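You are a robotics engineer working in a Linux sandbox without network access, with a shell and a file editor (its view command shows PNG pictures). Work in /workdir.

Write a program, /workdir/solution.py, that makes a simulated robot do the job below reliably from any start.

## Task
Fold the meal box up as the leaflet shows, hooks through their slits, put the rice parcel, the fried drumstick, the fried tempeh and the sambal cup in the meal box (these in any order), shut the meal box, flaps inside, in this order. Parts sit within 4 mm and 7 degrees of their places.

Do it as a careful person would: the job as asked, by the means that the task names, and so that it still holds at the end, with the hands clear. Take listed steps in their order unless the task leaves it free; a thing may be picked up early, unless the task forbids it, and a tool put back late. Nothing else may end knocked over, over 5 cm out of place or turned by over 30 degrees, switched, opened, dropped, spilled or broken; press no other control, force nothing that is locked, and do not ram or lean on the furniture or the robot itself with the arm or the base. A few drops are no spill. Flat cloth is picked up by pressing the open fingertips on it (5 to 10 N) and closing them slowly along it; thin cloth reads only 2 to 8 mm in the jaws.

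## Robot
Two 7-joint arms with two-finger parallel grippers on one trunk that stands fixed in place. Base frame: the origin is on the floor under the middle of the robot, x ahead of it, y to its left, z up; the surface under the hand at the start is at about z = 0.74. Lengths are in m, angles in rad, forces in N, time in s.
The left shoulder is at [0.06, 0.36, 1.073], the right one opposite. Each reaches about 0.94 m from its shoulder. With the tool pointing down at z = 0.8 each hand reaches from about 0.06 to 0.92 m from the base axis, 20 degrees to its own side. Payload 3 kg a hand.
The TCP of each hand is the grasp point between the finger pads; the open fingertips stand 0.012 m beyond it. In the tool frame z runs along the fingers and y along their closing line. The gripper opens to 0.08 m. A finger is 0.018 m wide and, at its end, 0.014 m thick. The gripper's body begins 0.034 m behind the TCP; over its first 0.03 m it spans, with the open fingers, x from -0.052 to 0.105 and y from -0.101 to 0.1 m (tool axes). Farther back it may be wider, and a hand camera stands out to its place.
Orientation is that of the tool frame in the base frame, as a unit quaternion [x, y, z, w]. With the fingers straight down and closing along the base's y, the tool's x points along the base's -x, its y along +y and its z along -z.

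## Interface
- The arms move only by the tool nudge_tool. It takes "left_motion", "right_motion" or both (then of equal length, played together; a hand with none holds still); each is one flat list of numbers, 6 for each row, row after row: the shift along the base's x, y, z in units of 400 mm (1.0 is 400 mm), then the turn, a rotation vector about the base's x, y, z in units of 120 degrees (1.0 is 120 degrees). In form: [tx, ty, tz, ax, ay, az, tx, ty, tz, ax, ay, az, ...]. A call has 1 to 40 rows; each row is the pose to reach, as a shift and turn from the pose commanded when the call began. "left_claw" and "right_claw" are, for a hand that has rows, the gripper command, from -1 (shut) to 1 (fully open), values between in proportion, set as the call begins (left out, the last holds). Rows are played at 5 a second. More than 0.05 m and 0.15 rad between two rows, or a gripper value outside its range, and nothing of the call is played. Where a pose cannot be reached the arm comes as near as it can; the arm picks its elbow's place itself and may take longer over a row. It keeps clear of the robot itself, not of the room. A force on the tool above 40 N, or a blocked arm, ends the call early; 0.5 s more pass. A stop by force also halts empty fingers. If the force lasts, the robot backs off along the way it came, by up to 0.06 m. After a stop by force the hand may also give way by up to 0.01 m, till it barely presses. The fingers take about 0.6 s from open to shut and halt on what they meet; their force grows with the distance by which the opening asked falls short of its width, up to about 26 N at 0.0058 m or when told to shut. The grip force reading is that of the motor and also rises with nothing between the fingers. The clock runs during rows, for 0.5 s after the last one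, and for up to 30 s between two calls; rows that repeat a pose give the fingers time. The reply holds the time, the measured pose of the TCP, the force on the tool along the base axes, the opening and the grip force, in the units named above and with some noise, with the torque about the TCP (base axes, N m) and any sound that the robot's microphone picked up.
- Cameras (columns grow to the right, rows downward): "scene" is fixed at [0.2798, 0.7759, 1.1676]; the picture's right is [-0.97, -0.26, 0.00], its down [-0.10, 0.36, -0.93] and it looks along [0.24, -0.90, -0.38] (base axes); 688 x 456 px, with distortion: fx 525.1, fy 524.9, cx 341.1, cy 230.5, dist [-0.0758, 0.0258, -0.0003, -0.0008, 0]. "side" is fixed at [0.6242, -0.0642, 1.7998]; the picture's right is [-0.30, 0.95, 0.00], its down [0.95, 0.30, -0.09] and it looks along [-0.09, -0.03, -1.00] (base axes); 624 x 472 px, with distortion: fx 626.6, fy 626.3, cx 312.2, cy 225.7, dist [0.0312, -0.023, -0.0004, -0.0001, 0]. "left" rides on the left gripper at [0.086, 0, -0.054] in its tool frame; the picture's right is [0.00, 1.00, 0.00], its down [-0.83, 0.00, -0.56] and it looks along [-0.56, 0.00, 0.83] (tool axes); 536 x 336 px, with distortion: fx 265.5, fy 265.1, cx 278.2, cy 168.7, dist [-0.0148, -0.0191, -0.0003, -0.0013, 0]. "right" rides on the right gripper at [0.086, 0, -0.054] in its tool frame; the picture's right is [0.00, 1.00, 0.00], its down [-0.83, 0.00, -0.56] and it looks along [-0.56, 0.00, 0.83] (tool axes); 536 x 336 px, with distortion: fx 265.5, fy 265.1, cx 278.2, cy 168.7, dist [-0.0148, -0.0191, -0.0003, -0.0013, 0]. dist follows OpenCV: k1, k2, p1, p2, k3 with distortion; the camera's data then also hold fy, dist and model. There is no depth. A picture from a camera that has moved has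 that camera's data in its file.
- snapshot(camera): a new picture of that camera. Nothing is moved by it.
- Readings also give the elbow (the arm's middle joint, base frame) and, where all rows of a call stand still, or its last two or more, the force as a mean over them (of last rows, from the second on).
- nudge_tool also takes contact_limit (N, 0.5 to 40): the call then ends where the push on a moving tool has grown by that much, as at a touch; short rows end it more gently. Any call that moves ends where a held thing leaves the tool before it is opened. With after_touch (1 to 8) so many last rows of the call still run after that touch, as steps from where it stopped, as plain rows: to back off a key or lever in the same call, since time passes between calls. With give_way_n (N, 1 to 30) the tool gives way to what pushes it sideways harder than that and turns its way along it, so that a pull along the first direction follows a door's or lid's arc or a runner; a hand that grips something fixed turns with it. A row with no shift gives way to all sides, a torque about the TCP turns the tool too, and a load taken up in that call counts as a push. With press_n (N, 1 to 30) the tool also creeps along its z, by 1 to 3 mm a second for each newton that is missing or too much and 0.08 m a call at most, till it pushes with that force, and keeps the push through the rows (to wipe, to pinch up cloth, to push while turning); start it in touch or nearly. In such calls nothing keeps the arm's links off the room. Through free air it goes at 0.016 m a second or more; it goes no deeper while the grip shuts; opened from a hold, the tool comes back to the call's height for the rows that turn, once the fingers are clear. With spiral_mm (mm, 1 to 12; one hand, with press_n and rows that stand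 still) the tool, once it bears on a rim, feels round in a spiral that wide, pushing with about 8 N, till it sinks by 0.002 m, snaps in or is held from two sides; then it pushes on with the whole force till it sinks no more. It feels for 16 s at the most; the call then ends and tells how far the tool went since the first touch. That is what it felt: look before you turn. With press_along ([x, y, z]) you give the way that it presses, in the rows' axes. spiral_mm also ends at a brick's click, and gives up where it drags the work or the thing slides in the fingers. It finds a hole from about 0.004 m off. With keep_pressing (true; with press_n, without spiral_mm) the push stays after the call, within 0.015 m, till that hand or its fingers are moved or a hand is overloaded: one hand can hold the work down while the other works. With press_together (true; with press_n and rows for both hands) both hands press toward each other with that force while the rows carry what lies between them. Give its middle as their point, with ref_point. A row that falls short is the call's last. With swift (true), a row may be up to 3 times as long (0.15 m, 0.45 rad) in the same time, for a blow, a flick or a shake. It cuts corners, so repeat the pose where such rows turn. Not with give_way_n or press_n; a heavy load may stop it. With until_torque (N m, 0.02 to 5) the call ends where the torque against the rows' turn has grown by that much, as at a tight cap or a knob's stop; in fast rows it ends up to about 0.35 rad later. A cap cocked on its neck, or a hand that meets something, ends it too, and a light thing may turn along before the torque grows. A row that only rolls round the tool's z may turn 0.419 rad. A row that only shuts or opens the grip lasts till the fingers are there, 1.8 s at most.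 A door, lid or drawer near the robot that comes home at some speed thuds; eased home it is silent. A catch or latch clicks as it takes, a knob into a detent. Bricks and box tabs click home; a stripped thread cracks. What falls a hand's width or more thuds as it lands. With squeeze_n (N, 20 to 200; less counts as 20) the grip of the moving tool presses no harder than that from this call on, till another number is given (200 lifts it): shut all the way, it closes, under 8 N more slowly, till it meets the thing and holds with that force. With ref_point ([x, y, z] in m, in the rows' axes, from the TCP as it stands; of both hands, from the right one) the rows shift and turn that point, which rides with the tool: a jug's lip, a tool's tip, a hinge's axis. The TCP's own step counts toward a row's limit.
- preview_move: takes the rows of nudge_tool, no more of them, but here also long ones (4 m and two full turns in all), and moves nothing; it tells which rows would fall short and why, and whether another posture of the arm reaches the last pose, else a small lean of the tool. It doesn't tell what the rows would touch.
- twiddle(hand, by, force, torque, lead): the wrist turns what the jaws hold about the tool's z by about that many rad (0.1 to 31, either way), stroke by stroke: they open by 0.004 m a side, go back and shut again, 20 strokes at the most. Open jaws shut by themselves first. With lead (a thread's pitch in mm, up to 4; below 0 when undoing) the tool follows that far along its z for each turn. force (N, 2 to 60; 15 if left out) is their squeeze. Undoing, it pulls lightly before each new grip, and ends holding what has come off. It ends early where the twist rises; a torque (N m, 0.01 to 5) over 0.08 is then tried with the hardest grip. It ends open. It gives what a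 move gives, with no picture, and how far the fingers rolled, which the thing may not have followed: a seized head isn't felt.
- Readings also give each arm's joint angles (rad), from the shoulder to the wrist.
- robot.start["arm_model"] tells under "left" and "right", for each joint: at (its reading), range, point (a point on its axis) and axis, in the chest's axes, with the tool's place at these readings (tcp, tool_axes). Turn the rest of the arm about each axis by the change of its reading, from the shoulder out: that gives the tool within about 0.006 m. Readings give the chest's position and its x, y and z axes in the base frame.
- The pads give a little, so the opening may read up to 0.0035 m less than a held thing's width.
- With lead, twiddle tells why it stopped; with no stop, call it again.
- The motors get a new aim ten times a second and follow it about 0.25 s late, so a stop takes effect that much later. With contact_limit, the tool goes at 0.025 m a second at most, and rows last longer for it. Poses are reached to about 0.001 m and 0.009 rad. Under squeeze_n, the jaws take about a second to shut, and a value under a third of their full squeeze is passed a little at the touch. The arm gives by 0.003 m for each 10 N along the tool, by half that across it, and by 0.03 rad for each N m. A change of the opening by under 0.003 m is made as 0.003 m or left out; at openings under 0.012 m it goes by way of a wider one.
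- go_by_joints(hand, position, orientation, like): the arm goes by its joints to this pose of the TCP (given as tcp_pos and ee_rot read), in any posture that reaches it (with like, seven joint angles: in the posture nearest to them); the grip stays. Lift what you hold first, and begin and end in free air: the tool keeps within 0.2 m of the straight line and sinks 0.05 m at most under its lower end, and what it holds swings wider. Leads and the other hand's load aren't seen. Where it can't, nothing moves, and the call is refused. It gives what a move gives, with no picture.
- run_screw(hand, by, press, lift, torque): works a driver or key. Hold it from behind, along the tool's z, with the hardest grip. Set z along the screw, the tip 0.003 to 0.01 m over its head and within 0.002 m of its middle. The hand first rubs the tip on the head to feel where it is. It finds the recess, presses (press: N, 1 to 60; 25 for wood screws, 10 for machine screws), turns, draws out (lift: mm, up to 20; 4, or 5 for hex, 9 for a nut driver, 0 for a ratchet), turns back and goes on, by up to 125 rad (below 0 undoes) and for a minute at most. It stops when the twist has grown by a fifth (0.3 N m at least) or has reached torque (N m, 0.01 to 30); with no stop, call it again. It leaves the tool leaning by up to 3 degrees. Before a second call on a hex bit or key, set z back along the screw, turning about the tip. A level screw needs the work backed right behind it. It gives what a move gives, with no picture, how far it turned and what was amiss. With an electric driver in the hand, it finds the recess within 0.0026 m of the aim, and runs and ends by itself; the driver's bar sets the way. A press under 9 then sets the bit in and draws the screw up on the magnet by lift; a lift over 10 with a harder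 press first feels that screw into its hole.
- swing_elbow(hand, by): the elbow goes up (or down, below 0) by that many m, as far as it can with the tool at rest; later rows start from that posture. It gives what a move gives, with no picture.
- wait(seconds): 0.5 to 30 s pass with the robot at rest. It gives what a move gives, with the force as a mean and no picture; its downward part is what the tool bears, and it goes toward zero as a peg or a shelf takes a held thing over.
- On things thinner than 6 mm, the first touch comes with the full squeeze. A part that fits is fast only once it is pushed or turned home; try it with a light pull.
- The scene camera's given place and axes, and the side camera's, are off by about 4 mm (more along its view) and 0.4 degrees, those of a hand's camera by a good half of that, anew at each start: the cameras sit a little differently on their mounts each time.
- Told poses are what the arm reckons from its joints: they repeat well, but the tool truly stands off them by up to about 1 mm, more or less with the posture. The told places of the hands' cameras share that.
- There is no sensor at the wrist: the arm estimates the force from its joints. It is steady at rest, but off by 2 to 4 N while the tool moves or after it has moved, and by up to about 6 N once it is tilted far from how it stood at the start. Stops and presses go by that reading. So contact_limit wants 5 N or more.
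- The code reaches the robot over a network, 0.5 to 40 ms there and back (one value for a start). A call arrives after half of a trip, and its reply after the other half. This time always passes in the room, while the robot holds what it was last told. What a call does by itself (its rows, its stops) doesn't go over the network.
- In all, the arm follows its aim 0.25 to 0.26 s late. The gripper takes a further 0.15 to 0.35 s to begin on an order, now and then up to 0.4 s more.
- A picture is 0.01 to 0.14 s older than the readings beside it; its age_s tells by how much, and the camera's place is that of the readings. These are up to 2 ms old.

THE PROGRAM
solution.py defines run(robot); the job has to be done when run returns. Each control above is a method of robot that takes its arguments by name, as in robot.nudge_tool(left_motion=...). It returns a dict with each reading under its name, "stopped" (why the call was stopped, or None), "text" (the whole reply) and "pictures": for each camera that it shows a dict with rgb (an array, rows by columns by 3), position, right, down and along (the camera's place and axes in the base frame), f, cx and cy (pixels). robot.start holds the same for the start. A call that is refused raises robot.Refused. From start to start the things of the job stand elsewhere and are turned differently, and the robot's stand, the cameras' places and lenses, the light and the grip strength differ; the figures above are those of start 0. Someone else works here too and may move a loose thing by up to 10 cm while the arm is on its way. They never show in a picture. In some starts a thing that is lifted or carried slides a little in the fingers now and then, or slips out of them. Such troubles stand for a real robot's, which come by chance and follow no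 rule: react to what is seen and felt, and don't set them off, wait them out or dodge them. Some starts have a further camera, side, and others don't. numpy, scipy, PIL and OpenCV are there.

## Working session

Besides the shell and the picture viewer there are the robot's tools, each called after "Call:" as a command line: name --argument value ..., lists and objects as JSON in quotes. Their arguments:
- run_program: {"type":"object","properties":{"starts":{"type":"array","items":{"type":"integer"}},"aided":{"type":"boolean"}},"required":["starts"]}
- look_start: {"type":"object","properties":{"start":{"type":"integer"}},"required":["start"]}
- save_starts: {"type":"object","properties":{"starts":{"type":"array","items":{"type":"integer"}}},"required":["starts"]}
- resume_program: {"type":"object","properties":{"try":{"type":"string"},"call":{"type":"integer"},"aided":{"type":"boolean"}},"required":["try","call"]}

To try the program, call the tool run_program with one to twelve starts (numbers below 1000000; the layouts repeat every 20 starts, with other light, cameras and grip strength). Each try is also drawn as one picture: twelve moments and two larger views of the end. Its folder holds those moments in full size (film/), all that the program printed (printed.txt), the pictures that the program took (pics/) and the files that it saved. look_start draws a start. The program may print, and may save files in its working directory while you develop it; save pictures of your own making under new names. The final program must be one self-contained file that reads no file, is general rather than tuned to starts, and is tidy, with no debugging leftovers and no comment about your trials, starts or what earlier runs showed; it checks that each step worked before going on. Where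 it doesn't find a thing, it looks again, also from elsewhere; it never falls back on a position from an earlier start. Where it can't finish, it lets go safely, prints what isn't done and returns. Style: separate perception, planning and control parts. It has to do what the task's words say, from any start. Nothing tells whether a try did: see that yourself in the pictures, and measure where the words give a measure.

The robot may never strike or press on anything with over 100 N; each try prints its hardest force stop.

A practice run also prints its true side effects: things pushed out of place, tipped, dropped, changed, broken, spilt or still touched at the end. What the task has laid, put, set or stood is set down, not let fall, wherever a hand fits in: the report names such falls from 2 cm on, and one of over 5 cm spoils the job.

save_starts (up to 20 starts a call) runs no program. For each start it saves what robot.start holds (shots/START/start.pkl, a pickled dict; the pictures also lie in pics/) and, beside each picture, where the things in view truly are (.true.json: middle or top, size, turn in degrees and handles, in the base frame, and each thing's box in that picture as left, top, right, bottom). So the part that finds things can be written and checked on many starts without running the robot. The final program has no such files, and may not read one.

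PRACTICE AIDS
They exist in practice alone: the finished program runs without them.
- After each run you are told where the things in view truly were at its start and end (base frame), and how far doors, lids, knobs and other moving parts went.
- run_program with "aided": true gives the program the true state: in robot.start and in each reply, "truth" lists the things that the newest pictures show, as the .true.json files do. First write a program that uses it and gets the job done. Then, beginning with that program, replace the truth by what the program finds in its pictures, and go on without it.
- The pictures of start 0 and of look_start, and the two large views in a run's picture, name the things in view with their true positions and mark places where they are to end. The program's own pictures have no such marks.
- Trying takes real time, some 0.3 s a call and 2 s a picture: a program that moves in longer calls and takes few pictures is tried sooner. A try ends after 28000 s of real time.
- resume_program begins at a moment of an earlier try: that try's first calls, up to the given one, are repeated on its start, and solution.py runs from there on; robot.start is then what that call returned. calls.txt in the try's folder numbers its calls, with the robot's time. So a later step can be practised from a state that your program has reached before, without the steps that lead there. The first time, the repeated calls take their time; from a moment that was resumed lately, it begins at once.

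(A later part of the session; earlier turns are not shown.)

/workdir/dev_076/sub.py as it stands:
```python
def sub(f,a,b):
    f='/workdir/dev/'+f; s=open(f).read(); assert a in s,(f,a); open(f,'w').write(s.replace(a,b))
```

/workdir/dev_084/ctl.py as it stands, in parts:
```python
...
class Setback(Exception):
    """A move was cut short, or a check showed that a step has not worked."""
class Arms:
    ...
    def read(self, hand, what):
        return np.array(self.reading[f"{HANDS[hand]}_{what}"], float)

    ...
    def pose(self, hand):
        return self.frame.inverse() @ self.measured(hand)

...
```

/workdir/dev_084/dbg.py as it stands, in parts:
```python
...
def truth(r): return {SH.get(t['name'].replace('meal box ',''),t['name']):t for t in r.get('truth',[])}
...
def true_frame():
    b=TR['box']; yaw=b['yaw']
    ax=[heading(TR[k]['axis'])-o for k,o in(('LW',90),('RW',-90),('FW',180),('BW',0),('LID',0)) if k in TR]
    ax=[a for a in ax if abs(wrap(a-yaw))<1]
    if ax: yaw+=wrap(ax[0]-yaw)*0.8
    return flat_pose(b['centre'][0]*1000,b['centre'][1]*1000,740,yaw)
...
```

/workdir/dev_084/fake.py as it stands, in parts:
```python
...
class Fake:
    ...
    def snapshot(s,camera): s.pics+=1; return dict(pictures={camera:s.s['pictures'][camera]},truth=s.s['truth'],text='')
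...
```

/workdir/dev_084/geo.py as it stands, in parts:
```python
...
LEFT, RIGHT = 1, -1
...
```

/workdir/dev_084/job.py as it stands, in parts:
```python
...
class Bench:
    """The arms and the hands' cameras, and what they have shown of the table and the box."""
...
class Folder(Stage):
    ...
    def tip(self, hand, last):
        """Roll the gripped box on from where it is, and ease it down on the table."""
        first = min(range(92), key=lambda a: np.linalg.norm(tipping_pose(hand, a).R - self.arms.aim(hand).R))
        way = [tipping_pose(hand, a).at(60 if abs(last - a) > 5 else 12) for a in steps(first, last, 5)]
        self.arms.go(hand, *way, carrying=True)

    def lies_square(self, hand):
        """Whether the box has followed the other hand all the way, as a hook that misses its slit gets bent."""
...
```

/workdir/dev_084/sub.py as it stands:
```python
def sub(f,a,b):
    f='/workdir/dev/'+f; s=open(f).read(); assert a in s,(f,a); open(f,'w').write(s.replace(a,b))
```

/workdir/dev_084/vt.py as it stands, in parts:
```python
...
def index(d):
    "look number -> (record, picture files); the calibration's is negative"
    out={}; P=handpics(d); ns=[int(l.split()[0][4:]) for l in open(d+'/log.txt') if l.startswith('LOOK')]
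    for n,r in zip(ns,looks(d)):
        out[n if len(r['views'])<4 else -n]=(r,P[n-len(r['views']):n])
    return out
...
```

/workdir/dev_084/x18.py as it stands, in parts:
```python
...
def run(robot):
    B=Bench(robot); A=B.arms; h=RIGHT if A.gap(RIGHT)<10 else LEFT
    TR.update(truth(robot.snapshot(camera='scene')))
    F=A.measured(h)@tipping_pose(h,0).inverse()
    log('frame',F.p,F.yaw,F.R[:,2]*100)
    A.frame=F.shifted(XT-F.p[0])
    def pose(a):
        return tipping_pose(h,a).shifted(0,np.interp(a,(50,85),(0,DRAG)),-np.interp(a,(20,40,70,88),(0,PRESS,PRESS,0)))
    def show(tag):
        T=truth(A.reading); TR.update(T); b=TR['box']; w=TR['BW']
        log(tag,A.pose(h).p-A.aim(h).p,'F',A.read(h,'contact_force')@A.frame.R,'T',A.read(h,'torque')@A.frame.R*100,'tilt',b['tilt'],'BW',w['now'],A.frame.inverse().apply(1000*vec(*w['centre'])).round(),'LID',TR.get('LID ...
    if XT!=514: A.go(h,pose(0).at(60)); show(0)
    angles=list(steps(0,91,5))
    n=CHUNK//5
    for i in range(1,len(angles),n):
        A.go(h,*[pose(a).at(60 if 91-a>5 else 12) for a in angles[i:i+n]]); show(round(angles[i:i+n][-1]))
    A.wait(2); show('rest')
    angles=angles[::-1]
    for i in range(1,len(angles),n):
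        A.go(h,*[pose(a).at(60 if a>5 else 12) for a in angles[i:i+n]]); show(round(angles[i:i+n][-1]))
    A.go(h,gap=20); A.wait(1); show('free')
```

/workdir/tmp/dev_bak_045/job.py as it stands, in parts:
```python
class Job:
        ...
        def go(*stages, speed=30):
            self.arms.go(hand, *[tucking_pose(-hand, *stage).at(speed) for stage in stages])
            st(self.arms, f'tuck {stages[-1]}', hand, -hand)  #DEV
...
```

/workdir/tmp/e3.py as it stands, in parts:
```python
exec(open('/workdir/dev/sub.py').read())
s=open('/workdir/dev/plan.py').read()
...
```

```bash
cd /workdir
ls runs/084_start305/pics | grep png | tail -32 | tr '\n' ' '; cat runs/084_start305/calls.txt | awk '{print $1,$2,$4}' | grep snapshot | tail -32 | tr '\n' ';'; echo; awk '$2>370 && $2<600 {printf "%s:%s%s ", $1,$2,substr($4,1,1)}' runs/084_start317/calls.txt; grep -v "snapshot$\|nudge_tool$\|wait$\|joints$" runs/084_start317/calls.txt | head
```

```text
415_left.png 416_right.png 421_left.png 425_left.png 431_right.png 438_left.png 439_right.png 447_left.png 448_right.png 452_left.png 453_right.png 458_right.png 461_right.png 467_left.png 475_right.png 476_left.png 482_left.png 483_right.png 497_left.png 498_right.png 502_left.png 503_right.png 518_left.png 519_right.png 522_left.png 523_right.png 535_left.png 536_right.png 542_left.png 543_right.png 557_left.png 558_right.png 370 636.6 snapshot;371 636.7 snapshot;376 650.0 snapshot;379 653.6 snapshot;385 666.6 snapshot;392 676.7 snapshot;393 676.7 snapshot;400 690.6 snapshot;401 690.6 snapshot;405 700.7 snapshot;406 700.7 snapshot;411 710.1 snapshot;414 713.2 snapshot;420 721.3 snapshot;427 732.1 snapshot;428 732.1 snapshot;434 744.1 snapshot;435 744.1 snapshot;449 764.0 snapshot;450 764.0 snapshot;453 766.7 snapshot;454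 766.8 snapshot;469 787.3 snapshot;470 787.3 snapshot;473 789.9 snapshot;474 789.9 snapshot;485 806.3 snapshot;486 806.3 snapshot;492 819.1 snapshot;493 819.1 snapshot;507 848.3 snapshot;508 848.3 snapshot;
203:371.0w 204:371.0s 205:375.8n 206:379.0n 207:380.3n 208:384.7n 209:385.7w 210:385.7s 211:385.8s 212:387.4n 213:388.6g 214:393.4n 215:394.5n 216:400.2n 217:401.3w 218:401.3s 219:403.1n 220:403.9n 221:408.9n 222:410.9n 223:413.0n 224:415.9g 225:420.2g 226:421.2n 227:422.3g 228:423.3g 229:424.9n 230:425.9w 231:425.9s 232:426.0s 233:430.2n 234:431.5g 235:432.7g 236:433.8w 237:433.8s 238:433.8s 239:435.9n 240:437.2g 241:441.3n 242:442.7n 243:447.4n 244:448.4w 245:448.5s 246:450.6n 247:452.7n 248:454.9n 249:455.6n 250:461.4n 251:462.3n 252:466.9n 253:467.8n 254:469.1g 255:470.5g 256:471.8g 257:472.9w 258:472.9s 259:472.9s 260:474.9n 261:476.2g 262:477.6g 263:478.9g 264:479.9w 265:480.0s 266:480.0s 267:483.4n 268:485.2n 269:487.1n 270:488.1n 271:489.4n 272:491.1n 273:492.7g 274:494.2g 275:495.7g 276:496.7w 277:496.8s 278:496.8s 279:501.4n 280:502.9n 281:504.1n 282:505.4n 283:508.8n 284:510.2g 285:511.3w 286:511.3s 287:511.4s 288:516.3n 289:517.6n 290:519.1n 291:520.5n 292:523.8n 293:524.9w 294:524.9s 295:524.9s 296:528.6n 297:532.5n 298:533.6n 299:539.2n 300:540.3n 301:542.9n 302:546.4n 303:548.6g 304:549.8g 305:551.0g 306:552.0w 307:552.1s 308:552.1s 309:556.1n 310:557.1w 311:557.2s 312:557.2s 313:562.2n 314:563.5g 315:567.0n 316:568.1w 317:568.1s 318:570.5n 319:571.5w 320:571.6s 321:573.7n 322:575.4n 323:577.4n 324:580.7n 325:581.7w 326:581.7s 327:583.0n 328:586.3n 329:587.5n 330:588.8n 331:590.9n 332:592.0w 333:592.0s 334:592.0s 335:595.1n 336:596.2n 337:599.2n 
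```

```bash
cd /workdir; python3 - <<'E'
from PIL import Image
import glob
def snap(d,call):
    cs=[int(l.split()[0]) for l in open(d+'/calls.txt') if 'snapshot' in l and l[0].isdigit()]
    fs=sorted(f for f in glob.glob(d+'/pics/*.png') if not f.split('/')[-1].startswith('000'))
    return Image.open(fs[cs.index(call)])
ims=[snap('runs/084_start305',427),snap('runs/084_start305',507),snap('runs/084_start317',218),snap('runs/084_start317',245)]
w,h=ims[0].size
out=Image.new('RGB',(2*w,2*h))
for i,m in enumerate(ims): out.paste(m,(i%2*w,i//2*h))
out.save('tmp/v.png')
E
```

```text
(no output)
```

View /workdir/tmp/v.png

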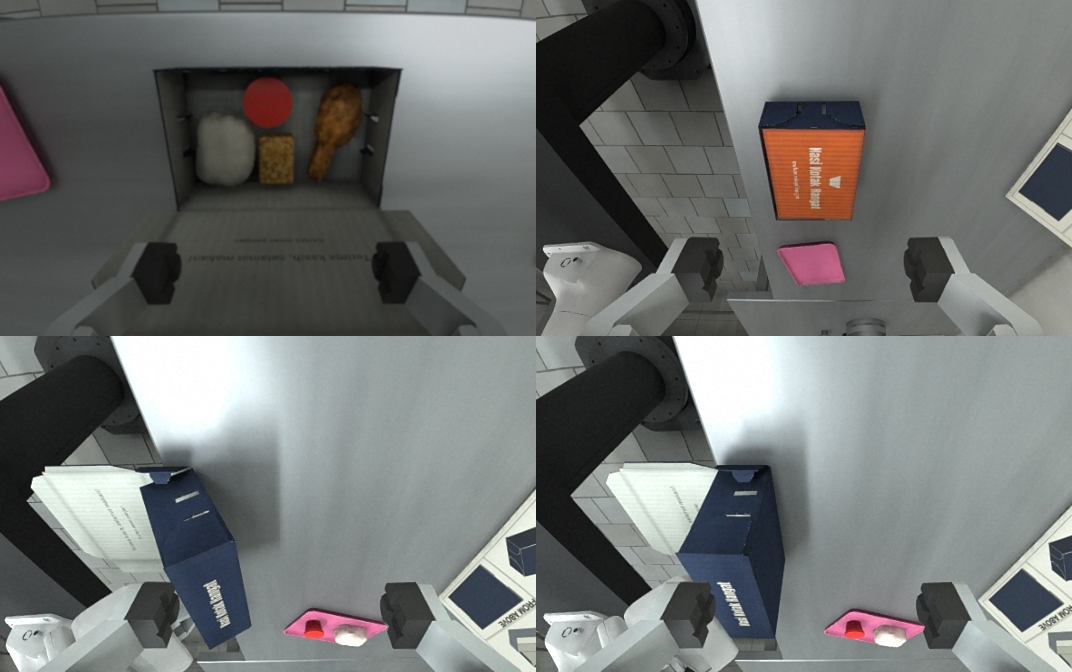

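```bash
cd /workdir; sed -i "s/np.interp(a,(20,40,70,88),(0,PRESS,PRESS,0))/np.interp(a,(0,10,80,91),(0,PRESS,PRESS,0))/; s/    A.frame=F.shifted(XT-F.p\[0\])/    A.frame=F/; s/if XT!=514: A.go.*/pass/; s/,'T',A.read(h,'torque')@A.frame.R\*100//" dev/x18.py; python3 dev/mk.py x18.py CHUNK=15 PRESS=-1.5
```

```text
(no output)
```

Call:
resume_program --try "084_start317" --call 215 --aided true

```text
start 317: the program crashed; ended at 403 s after 8 calls; force stops 1, the hardest at 40 N; side effects: meal box left is still touched; picture: runs/085_start317/film.png
truly, at the start (base frame, m): meal box middle [0.619, -0.055, 0.741], turned -1.0 degrees; rice parcel middle [0.709, -0.362, 0.76], turned -121.0 degrees; meal box inside top [0.619, -0.055, 0.741], turned -1.0 degrees; fried drumstick middle [0.664, 0.415, 0.759], turned -153.0 degrees; fried tempeh middle [0.617, 0.494, 0.753], turned -167.0 degrees; sambal cup middle [0.625, -0.319, 0.757], turned -117.0 degrees; meal box tuck flap middle [0.624, 0.189, 0.741], turned to 0.0 degrees (shut 90.0, open 0.0); meal box lid middle [0.623, 0.118, 0.741], turned to -0.0 degrees (shut 90.0, open 0.0); meal box left lid wing middle [0.527, 0.12, 0.741], turned to 0.0 degrees (shut 90.0, open 0.0); meal box front wall middle [0.618, -0.142, 0.741], turned to -0.0 degrees (shut 90.0, open 0.0); pink tray middle [0.674, -0.344, 0.746], turned -117.0 degrees; meal box front left corner tab middle [0.509, -0.138, 0.741], turned to 0.0 degrees (shut 90.0, open 0.0); meal box right lid wing middle [0.718, 0.116, 0.741], turned to 0.0 degrees (shut 90.0, open 0.0); meal box front left hook middle [0.483, -0.128, 0.741], turned to 0.0 degrees (shut 90.0, open 0.0); meal box front right corner tab middle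 [0.726, -0.142, 0.741], turned to 0.0 degrees (shut 90.0, open 0.0); yellow tray middle [0.642, 0.434, 0.746], turned -161.0 degrees
truly, at the end (base frame, m): meal box middle [0.507, 0.008, 0.788], turned 89.0 degrees; rice parcel middle [0.709, -0.362, 0.76], turned -121.0 degrees; meal box inside top [0.507, 0.008, 0.788], turned 89.0 degrees; fried drumstick middle [0.664, 0.415, 0.759], turned -153.0 degrees; fried tempeh middle [0.617, 0.494, 0.753], turned -167.0 degrees; sambal cup middle [0.625, -0.319, 0.757], turned -117.0 degrees; meal box left wall middle [0.483, -0.078, 0.805], turned to 92.7 degrees (shut 90.0, open 0.0); meal box front left hook middle [0.503, -0.077, 0.812], turned to 90.1 degrees (shut 90.0, open 0.0); meal box front left corner tab middle [0.509, -0.083, 0.834], turned to 90.5 degrees (shut 90.0, open 0.0); meal box back left hook middle [0.451, -0.096, 0.779], turned to 84.1 degrees (shut 90.0, open 0.0); meal box back left corner tab middle [0.442, -0.089, 0.757], turned to 61.6 degrees (shut 90.0, open 0.0); meal box front wall middle [0.522, 0.007, 0.851], turned to 90.3 degrees (shut 90.0, open 0.0); meal box back wall middle [0.442, 0.01, 0.742], turned to 50.6 degrees (shut 90.0, open 0.0); meal box left lid wing middle [0.355, -0.082, 0.745], turned to 36.0 degrees (shut 90.0, open 0.0); meal box front right corner tab middle [0.513, 0.097, 0.837], turned to 90.7 degrees (shut 90.0, open 0.0); meal box front right hook middle [0.507, 0.093, 0.815], turned to 90.2 degrees (shut 90.0, open 0.0)
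truly, parts that move: meal box tuck flap turns from 90 (shut) to 0 (open) degrees: 0 at the start, 0 to 0 on the way, -0 at the end; meal box lid turns from 90 (shut) to 0 (open) degrees: -0 at the start, -0.9 to 0.5 on the way, 0.3 at the end; meal box left lid wing turns from 90 (shut) to 0 (open) degrees: 0 at the start, -2.6 to 76.2 on the way, 36 at the end; meal box front wall turns from 90 (shut) to 0 (open) degrees: -0 at the start, -0 to 90.5 on the way, 90.3 at the end; meal box front left corner tab turns from 90 (shut) to 0 (open) degrees: 0 at the start, -0.2 to 90.7 on the way, 90.5 at the end; meal box right lid wing turns from 90 (shut) to 0 (open) degrees: 0 at the start, -0.3 to 76.4 on the way, 36.2 at the end; meal box front left hook turns from 90 (shut) to 0 (open) degrees: 0 at the start, -0.1 to 172 on the way, 90.1 at the end; meal box front right corner tab turns from 90 (shut) to 0 (open) degrees: 0 at the start, -0.2 to 90.9 on the way, 90.7 at the end
Traceback (most recent call last):
  File "solution.py", line 2029, in run
    A.go(h,*[pose(a).at(60 if 91-a>5 else 12) for a in angles[i:i+n]]); show(round(angles[i:i+n][-1]))
    ~~~~^^^^^^^^^^^^^^^^^^^^^^^^^^^^^^^^^^^^^^^^^^^^^^^^^^^^^^^^^^^^^^
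  File "solution.py", line 1010, in go
    self.move({hand: way}, {} if gap is None else {hand: gap}, **options)
    ~~~~~~~~~^^^^^^^^^^^^^^^^^^^^^^^^^^^^^^^^^^^^^^^^^^^^^^^^^^^^^^^^^^^^
  File "solution.py", line 1037, in move
    raise Setback(f"a move was {stop}")
<run_path>.Setback: a move was stopped in row 6 (right hand): the force on the tool passed its limit at 40 N (the readings are from after the stop); the commanded pose is now the measured one
```

```bash
cd /workdir; cat runs/085*/log.txt | cut -c1-140
```

```text
frame [564.6   4.3 740.1] 87.68143209778788 [ -0.1   0.2 100. ]
14 [ 0.1 -0.2 -0.1] F [ 2.5  1.6 -0.1] tilt 14 BW 12.4 [ 0. 87.  2.] LID None yaw 0 gap 1.3 True
29 [ 0.4 -0.2  0.1] F [1.3 0.9 1. ] tilt 28 BW 26.2 [ 1. 87.  3.] LID None yaw 0 gap 1.3 True
43 [ 0.3 -0.   0.5] F [-1.4 -0.8  1.9] tilt 43 BW 40.6 [ 0. 87.  3.] LID None yaw 0 gap 1.3 True
57 [ 0.6  0.2 -0.2] F [1.  0.6 1.7] tilt 27 BW 22.1 [ -0. 123.   1.] LID None yaw 0 gap 1.0 True
72 [ 1.  -1.2  5.5] F [-1.4 -2.  18.6] tilt 41 BW 41.1 [  1. 122.   1.] LID None yaw 0 gap 0.6 True
   !! stopped in row 6 (right hand): the force on the tool passed its limit at 40 N (the readings are from after the stop); the commanded po
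```

```bash
cd /workdir
python3 - <<'E'
exec(open('dev/sub.py').read())
sub('job.py','''        self.arms.go(hand, *way, carrying=True)

    def lies''','''        self.arms.go(hand, *way, carrying=True, contact_limit=20)
        if self.arms.reading["stopped"]:
            raise Setback("the box has slid in the fingers")

    def lies''')
E
awk '$2>105 && $2<300 {printf "%s:%s%s ", $1,$2,substr($4,1,1)}' runs/084_start317/calls.txt; echo; grep -h -A12 "bend the back right tab" runs/074_start27[27]/log.txt | cut -c1-150
```

```text
50:106.7g 51:109.5n 52:112.0n 53:114.6n 54:115.6w 55:115.7s 56:119.3n 57:121.0n 58:123.3n 59:126.3n 60:128.0n 61:132.9n 62:134.0w 63:135.8n 64:137.1n 65:138.1w 66:138.2s 67:140.6n 68:143.3n 69:144.3g 70:146.8n 71:147.8w 72:147.9s 73:151.1n 74:152.1n 75:154.4n 76:157.3n 77:158.3n 78:162.4n 79:163.6w 80:165.3n 81:166.8n 82:167.8w 83:167.9s 84:169.1n 85:170.4n 86:171.5g 87:172.4g 88:174.9n 89:176.0w 90:176.0s 91:178.8n 92:179.9n 93:182.3n 94:186.4n 95:187.4n 96:188.9n 97:190.0g 98:191.0w 99:191.1s 100:193.9n 101:194.9n 102:197.2n 103:199.6n 104:203.9n 105:204.8n 106:206.6n 107:207.6g 108:208.6w 109:208.7s 110:209.7n 111:211.3n 112:213.8n 113:214.8w 114:214.9s 115:218.5n 116:222.8n 117:223.8n 118:225.9n 119:227.0w 120:227.0s 121:229.9n 122:231.2n 123:233.6n 124:236.1n 125:237.2n 126:240.6n 127:242.4n 128:244.1n 129:245.1w 130:245.2s 131:247.3n 132:249.0g 133:251.4n 134:252.7g 135:253.7g 136:256.2n 137:257.2w 138:257.3s 139:260.9n 140:261.8n 141:264.2n 142:268.5n 143:269.5n 144:271.8n 145:273.6g 146:274.6w 147:274.6s 148:277.5n 149:278.4n 150:280.8n 151:284.9n 152:285.9n 153:287.6n 154:288.6g 155:289.6w 156:289.7s 157:290.7n 158:292.2n 159:294.8n 160:295.8w 161:295.9s 162:299.5n 
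== 8 bend the back right tab 216.5
caught up 0.9 aim 0.9 du 0.0 223.0 r[-4.  -0.6 -0.5] F[-11.   1.   2.] | [-1.  0.  1.] -0 t0 BLH=149.4 BLT=0.8 LID=-1.2 LWG=36.3
prised 225.5 r[ 0.3 -0.1  0.1] F[-2. -0. -2.] | [-1.  0.  1.] -0 t0 BLH=90.5 BLT=56.4
loose 226.7 r[ 0.5 -0.5 -0.4] F[1. 0. 0.] | [-1.  0.  1.] -0 t0 BLT=25.1
tab 230.1 r[ 0.8 -0.2 -0.3] F[-2.  0.  1.] | [-1.  0.  1.] -0 t0 BLT=127.2
LOOK26 234.5 r [554.6  48. ] 90.1 a0.81 err[ 0.  -0.6] 0.1 BLT=62/63
== 9 fold the front left hook 234.5
LOOK27 247.3 l [554.2  50. ] 90.1 a0.85 err[ 1.  -1.2] 0.1 
caught up 1.0 aim 1.0 du -1.2 254.2 l[ 2.8 -0.5  0.1] F[ 6. -3.  1.] | [-1.  0.  1.] -0 t0 BLT=63 FLH=90.3
hook 258.3 l[-0.  -0.3  1.1] F[ 0. -2.  4.] | [-1.  0.  1.] -0 t0 FRH=172
LOOK28 262.9 l [555.   49.8] 90.1 a0.85 err[ 0.8 -1. ] 0.1 FRH=88/91
== 10 fold the back left hook 262.9
caught up 0.9 aim 0.9 du -1.6 269.0 l[ 2.4 -0.6  0. ] F[ 7. -1. -0.] | [-1.  1.  1.] -0 t0 BRT=-0
--
== 8 bend the back right tab 235.5
caught up 0.4 aim 0.4 du -0.5 242.1 r[-3.5  0.   0. ] F[-10.   0.   0.] | [1. 0. 1.] 0 t0 BLH=146.1 BLT=0.9 LID=-0.4 LWG=35.1
prised 244.7 r[-0.   0.3 -0.1] F[-3.  0. -1.] | [1. 0. 1.] 0 t0 BLH=90.1 BLT=55.6
loose 245.8 r[0.3 0.4 0.9] F[-0. -0.  0.] | [1. 0. 1.] 0 t0 BLT=24.3
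tab 249.2 r[0.1 0.1 0.2] F[-3.  1.  1.] | [1. 0. 1.] 0 t0 BLT=124.7
LOOK26 253.7 r [558.3   0.8] 88.8 a0.79 err[-1.2 -0.3] -0.1 BLT=61/62
== 9 fold the front left hook 253.7
LOOK27 265.6 l [557.6   2.8] 89.1 a0.81 err[-0.2 -0.6] 0.2 
caught up 0.7 aim 0.7 du -0.4 272.6 l[ 3.6 -0.9  0.6] F[ 8. -1.  3.] | [ 0. -0.  1.] -0 t0 BLT=61.6 FLH=89.9
caught up 0.7 aim 0.1 du -0.3 274.9 l[ 3.7 -1.1  0.5] F[10. -1.  2.] | [ 0. -0.  1.] -0 t0 
hook 279.3 l[-0.2 -0.1  1.1] F[ 4. -3.  2.] | [ 0. -0.  1.] -0 t0 FRH=172
LOOK28 283.8 l [558.8   2.8] 89.0 a0.80 err[-0.2  0.2] 0.1 FRH=88/91
== 10 fold the back left hook 283.8
```

```bash
cd /workdir; cat > dev/x20.py <<'E'
def run(robot):
    B=Bench(robot); A=B.arms
    for c in('scene','right','left'): TR.update(truth(robot.snapshot(camera=c)))
    F=true_frame(); A.frame=F
    print({k:TR[k]['now'] for k in('BLH','BLT','FLH') if k in TR},A.pose(RIGHT).p,F.p,F.yaw)
E
python3 dev/mk.py x20.py
```

```text
(no output)
```

Call:
resume_program --try "084_start317" --call 122 --aided true

```text
start 317: the program ran to its end; ended at 232 s after 4 calls; force stops 0; side effects: meal box is still touched; meal box back is still touched; picture: runs/086_start317/film.png
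truly, at the start (base frame, m): meal box middle [0.619, -0.055, 0.741], turned -1.0 degrees; rice parcel middle [0.709, -0.362, 0.76], turned -121.0 degrees; meal box inside top [0.619, -0.055, 0.741], turned -1.0 degrees; fried drumstick middle [0.664, 0.415, 0.759], turned -153.0 degrees; fried tempeh middle [0.617, 0.494, 0.753], turned -167.0 degrees; sambal cup middle [0.625, -0.319, 0.757], turned -117.0 degrees; meal box tuck flap middle [0.624, 0.189, 0.741], turned to 0.0 degrees (shut 90.0, open 0.0); meal box lid middle [0.623, 0.118, 0.741], turned to -0.0 degrees (shut 90.0, open 0.0); meal box left lid wing middle [0.527, 0.12, 0.741], turned to 0.0 degrees (shut 90.0, open 0.0); meal box front wall middle [0.618, -0.142, 0.741], turned to -0.0 degrees (shut 90.0, open 0.0); pink tray middle [0.674, -0.344, 0.746], turned -117.0 degrees; meal box front left corner tab middle [0.509, -0.138, 0.741], turned to 0.0 degrees (shut 90.0, open 0.0); meal box right lid wing middle [0.718, 0.116, 0.741], turned to 0.0 degrees (shut 90.0, open 0.0); meal box front left hook middle [0.483, -0.128, 0.741], turned to 0.0 degrees (shut 90.0, open 0.0); meal box front right corner tab middle [0.726, -0.142, 0.741], turned to 0.0 degrees (shut 90.0, open 0.0); yellow tray middle [0.642, 0.434, 0.746], turned -161.0 degrees
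truly, at the end (base frame, m): meal box middle [0.564, 0.001, 0.741], turned 87.0 degrees; rice parcel middle [0.709, -0.362, 0.76], turned -121.0 degrees; meal box inside top [0.564, 0.001, 0.741], turned 87.0 degrees; fried drumstick middle [0.664, 0.415, 0.759], turned -153.0 degrees; fried tempeh middle [0.617, 0.494, 0.753], turned -167.0 degrees; sambal cup middle [0.625, -0.319, 0.757], turned -117.0 degrees; meal box back left hook middle [0.48, -0.125, 0.746], turned to 90.2 degrees (shut 90.0, open 0.0); meal box back left corner tab middle [0.472, -0.103, 0.741], turned to 0.0 degrees (shut 90.0, open 0.0); meal box back right corner tab middle [0.484, 0.114, 0.741], turned to 0.3 degrees (shut 90.0, open 0.0); meal box back wall middle [0.477, 0.005, 0.741], turned to -0.0 degrees (shut 90.0, open 0.0); meal box right wall middle [0.568, 0.087, 0.77], turned to 93.2 degrees (shut 90.0, open 0.0); meal box left lid wing middle [0.386, -0.084, 0.747], turned to 36.1 degrees (shut 90.0, open 0.0); meal box back right hook middle [0.495, 0.14, 0.741], turned to -0.0 degrees (shut 90.0, open 0.0); meal box left wall middle [0.559, -0.087, 0.77], turned to 90.7 degrees (shut 90.0, open 0.0); meal box right lid wing middle [0.396, 0.105, 0.741], turned to 1.4 degrees (shut 90.0, open 0.0); meal box lid middle [0.391, 0.01, 0.741], turned to 0.5 degrees (shut 90.0, open 0.0)
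truly, parts that move: meal box tuck flap turns from 90 (shut) to 0 (open) degrees: 0 at the start, 0 to 0 on the way, -0 at the end; meal box lid turns from 90 (shut) to 0 (open) degrees: -0 at the start, -0.8 to 0.5 on the way, 0.5 at the end; meal box left lid wing turns from 90 (shut) to 0 (open) degrees: 0 at the start, -2.6 to 76.2 on the way, 36.1 at the end; meal box front wall turns from 90 (shut) to 0 (open) degrees: -0 at the start, -0 to 0.1 on the way, 0.1 at the end; meal box front left corner tab turns from 90 (shut) to 0 (open) degrees: 0 at the start, -0.2 to 0.1 on the way, 0.1 at the end; meal box right lid wing turns from 90 (shut) to 0 (open) degrees: 0 at the start, 0 to 1.5 on the way, 1.4 at the end; meal box front left hook turns from 90 (shut) to 0 (open) degrees: 0 at the start, -0.1 to 172 on the way, 91.3 at the end; meal box front right corner tab turns from 90 (shut) to 0 (open) degrees: 0 at the start, 0 to 0.2 on the way, 0.2 at the end
{'BLH': 90.2, 'BLT': 0.0} [-142.5  108.    15.6] [564.   1. 740.] 87.1100758191106
```

```bash
cd /workdir && ls && cp sol_084.py solution.py && wc -l solution.py && diff -r dev dev_084 | head -80
```

```text
dev
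dev_057
dev_059
dev_061
dev_068
dev_069
dev_073
dev_075
dev_076
dev_084
pics
runs
shots
sol_076.py
sol_084.py
solution.py
start0
tmp
1865 solution.py
diff -r dev/job.py dev_084/job.py
426,428c426
<         self.arms.go(hand, *way, carrying=True, contact_limit=20)
<         if self.arms.reading["stopped"]:
<             raise Setback("the box has slid in the fingers")
---
>         self.arms.go(hand, *way, carrying=True)
diff -r dev/x18.py dev_084/x18.py
10c10
<     A.frame=F
---
>     A.frame=F.shifted(XT-F.p[0])
12c12
<         return tipping_pose(h,a).shifted(0,np.interp(a,(50,85),(0,DRAG)),-np.interp(a,(0,10,80,91),(0,PRESS,PRESS,0)))
---
>         return tipping_pose(h,a).shifted(0,np.interp(a,(50,85),(0,DRAG)),-np.interp(a,(20,40,70,88),(0,PRESS,PRESS,0)))
15,16c15,16
<         log(tag,A.pose(h).p-A.aim(h).p,'F',A.read(h,'contact_force')@A.frame.R,'tilt',b['tilt'],'BW',w['now'],A.frame.inverse().apply(1000*vec(*w['centre'])).round(),'LID',TR.get('LID',{}).get('now'),'yaw',round(wrap(b['yaw']-A.frame.yaw)),'gap',A.gap(h),'BW' in T)
<     pass
---
>         log(tag,A.pose(h).p-A.aim(h).p,'F',A.read(h,'contact_force')@A.frame.R,'T',A.read(h,'torque')@A.frame.R*100,'tilt',b['tilt'],'BW',w['now'],A.frame.inverse().apply(1000*vec(*w['centre'])).round(),'LID',TR.get('LID',{}).get('now'),'yaw',round(wrap(b['yaw']-A.frame.yaw)),'gap',A.gap(h),'BW' in T)
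>     if XT!=514: A.go(h,pose(0).at(60)); show(0)
Only in dev: x20.py
```

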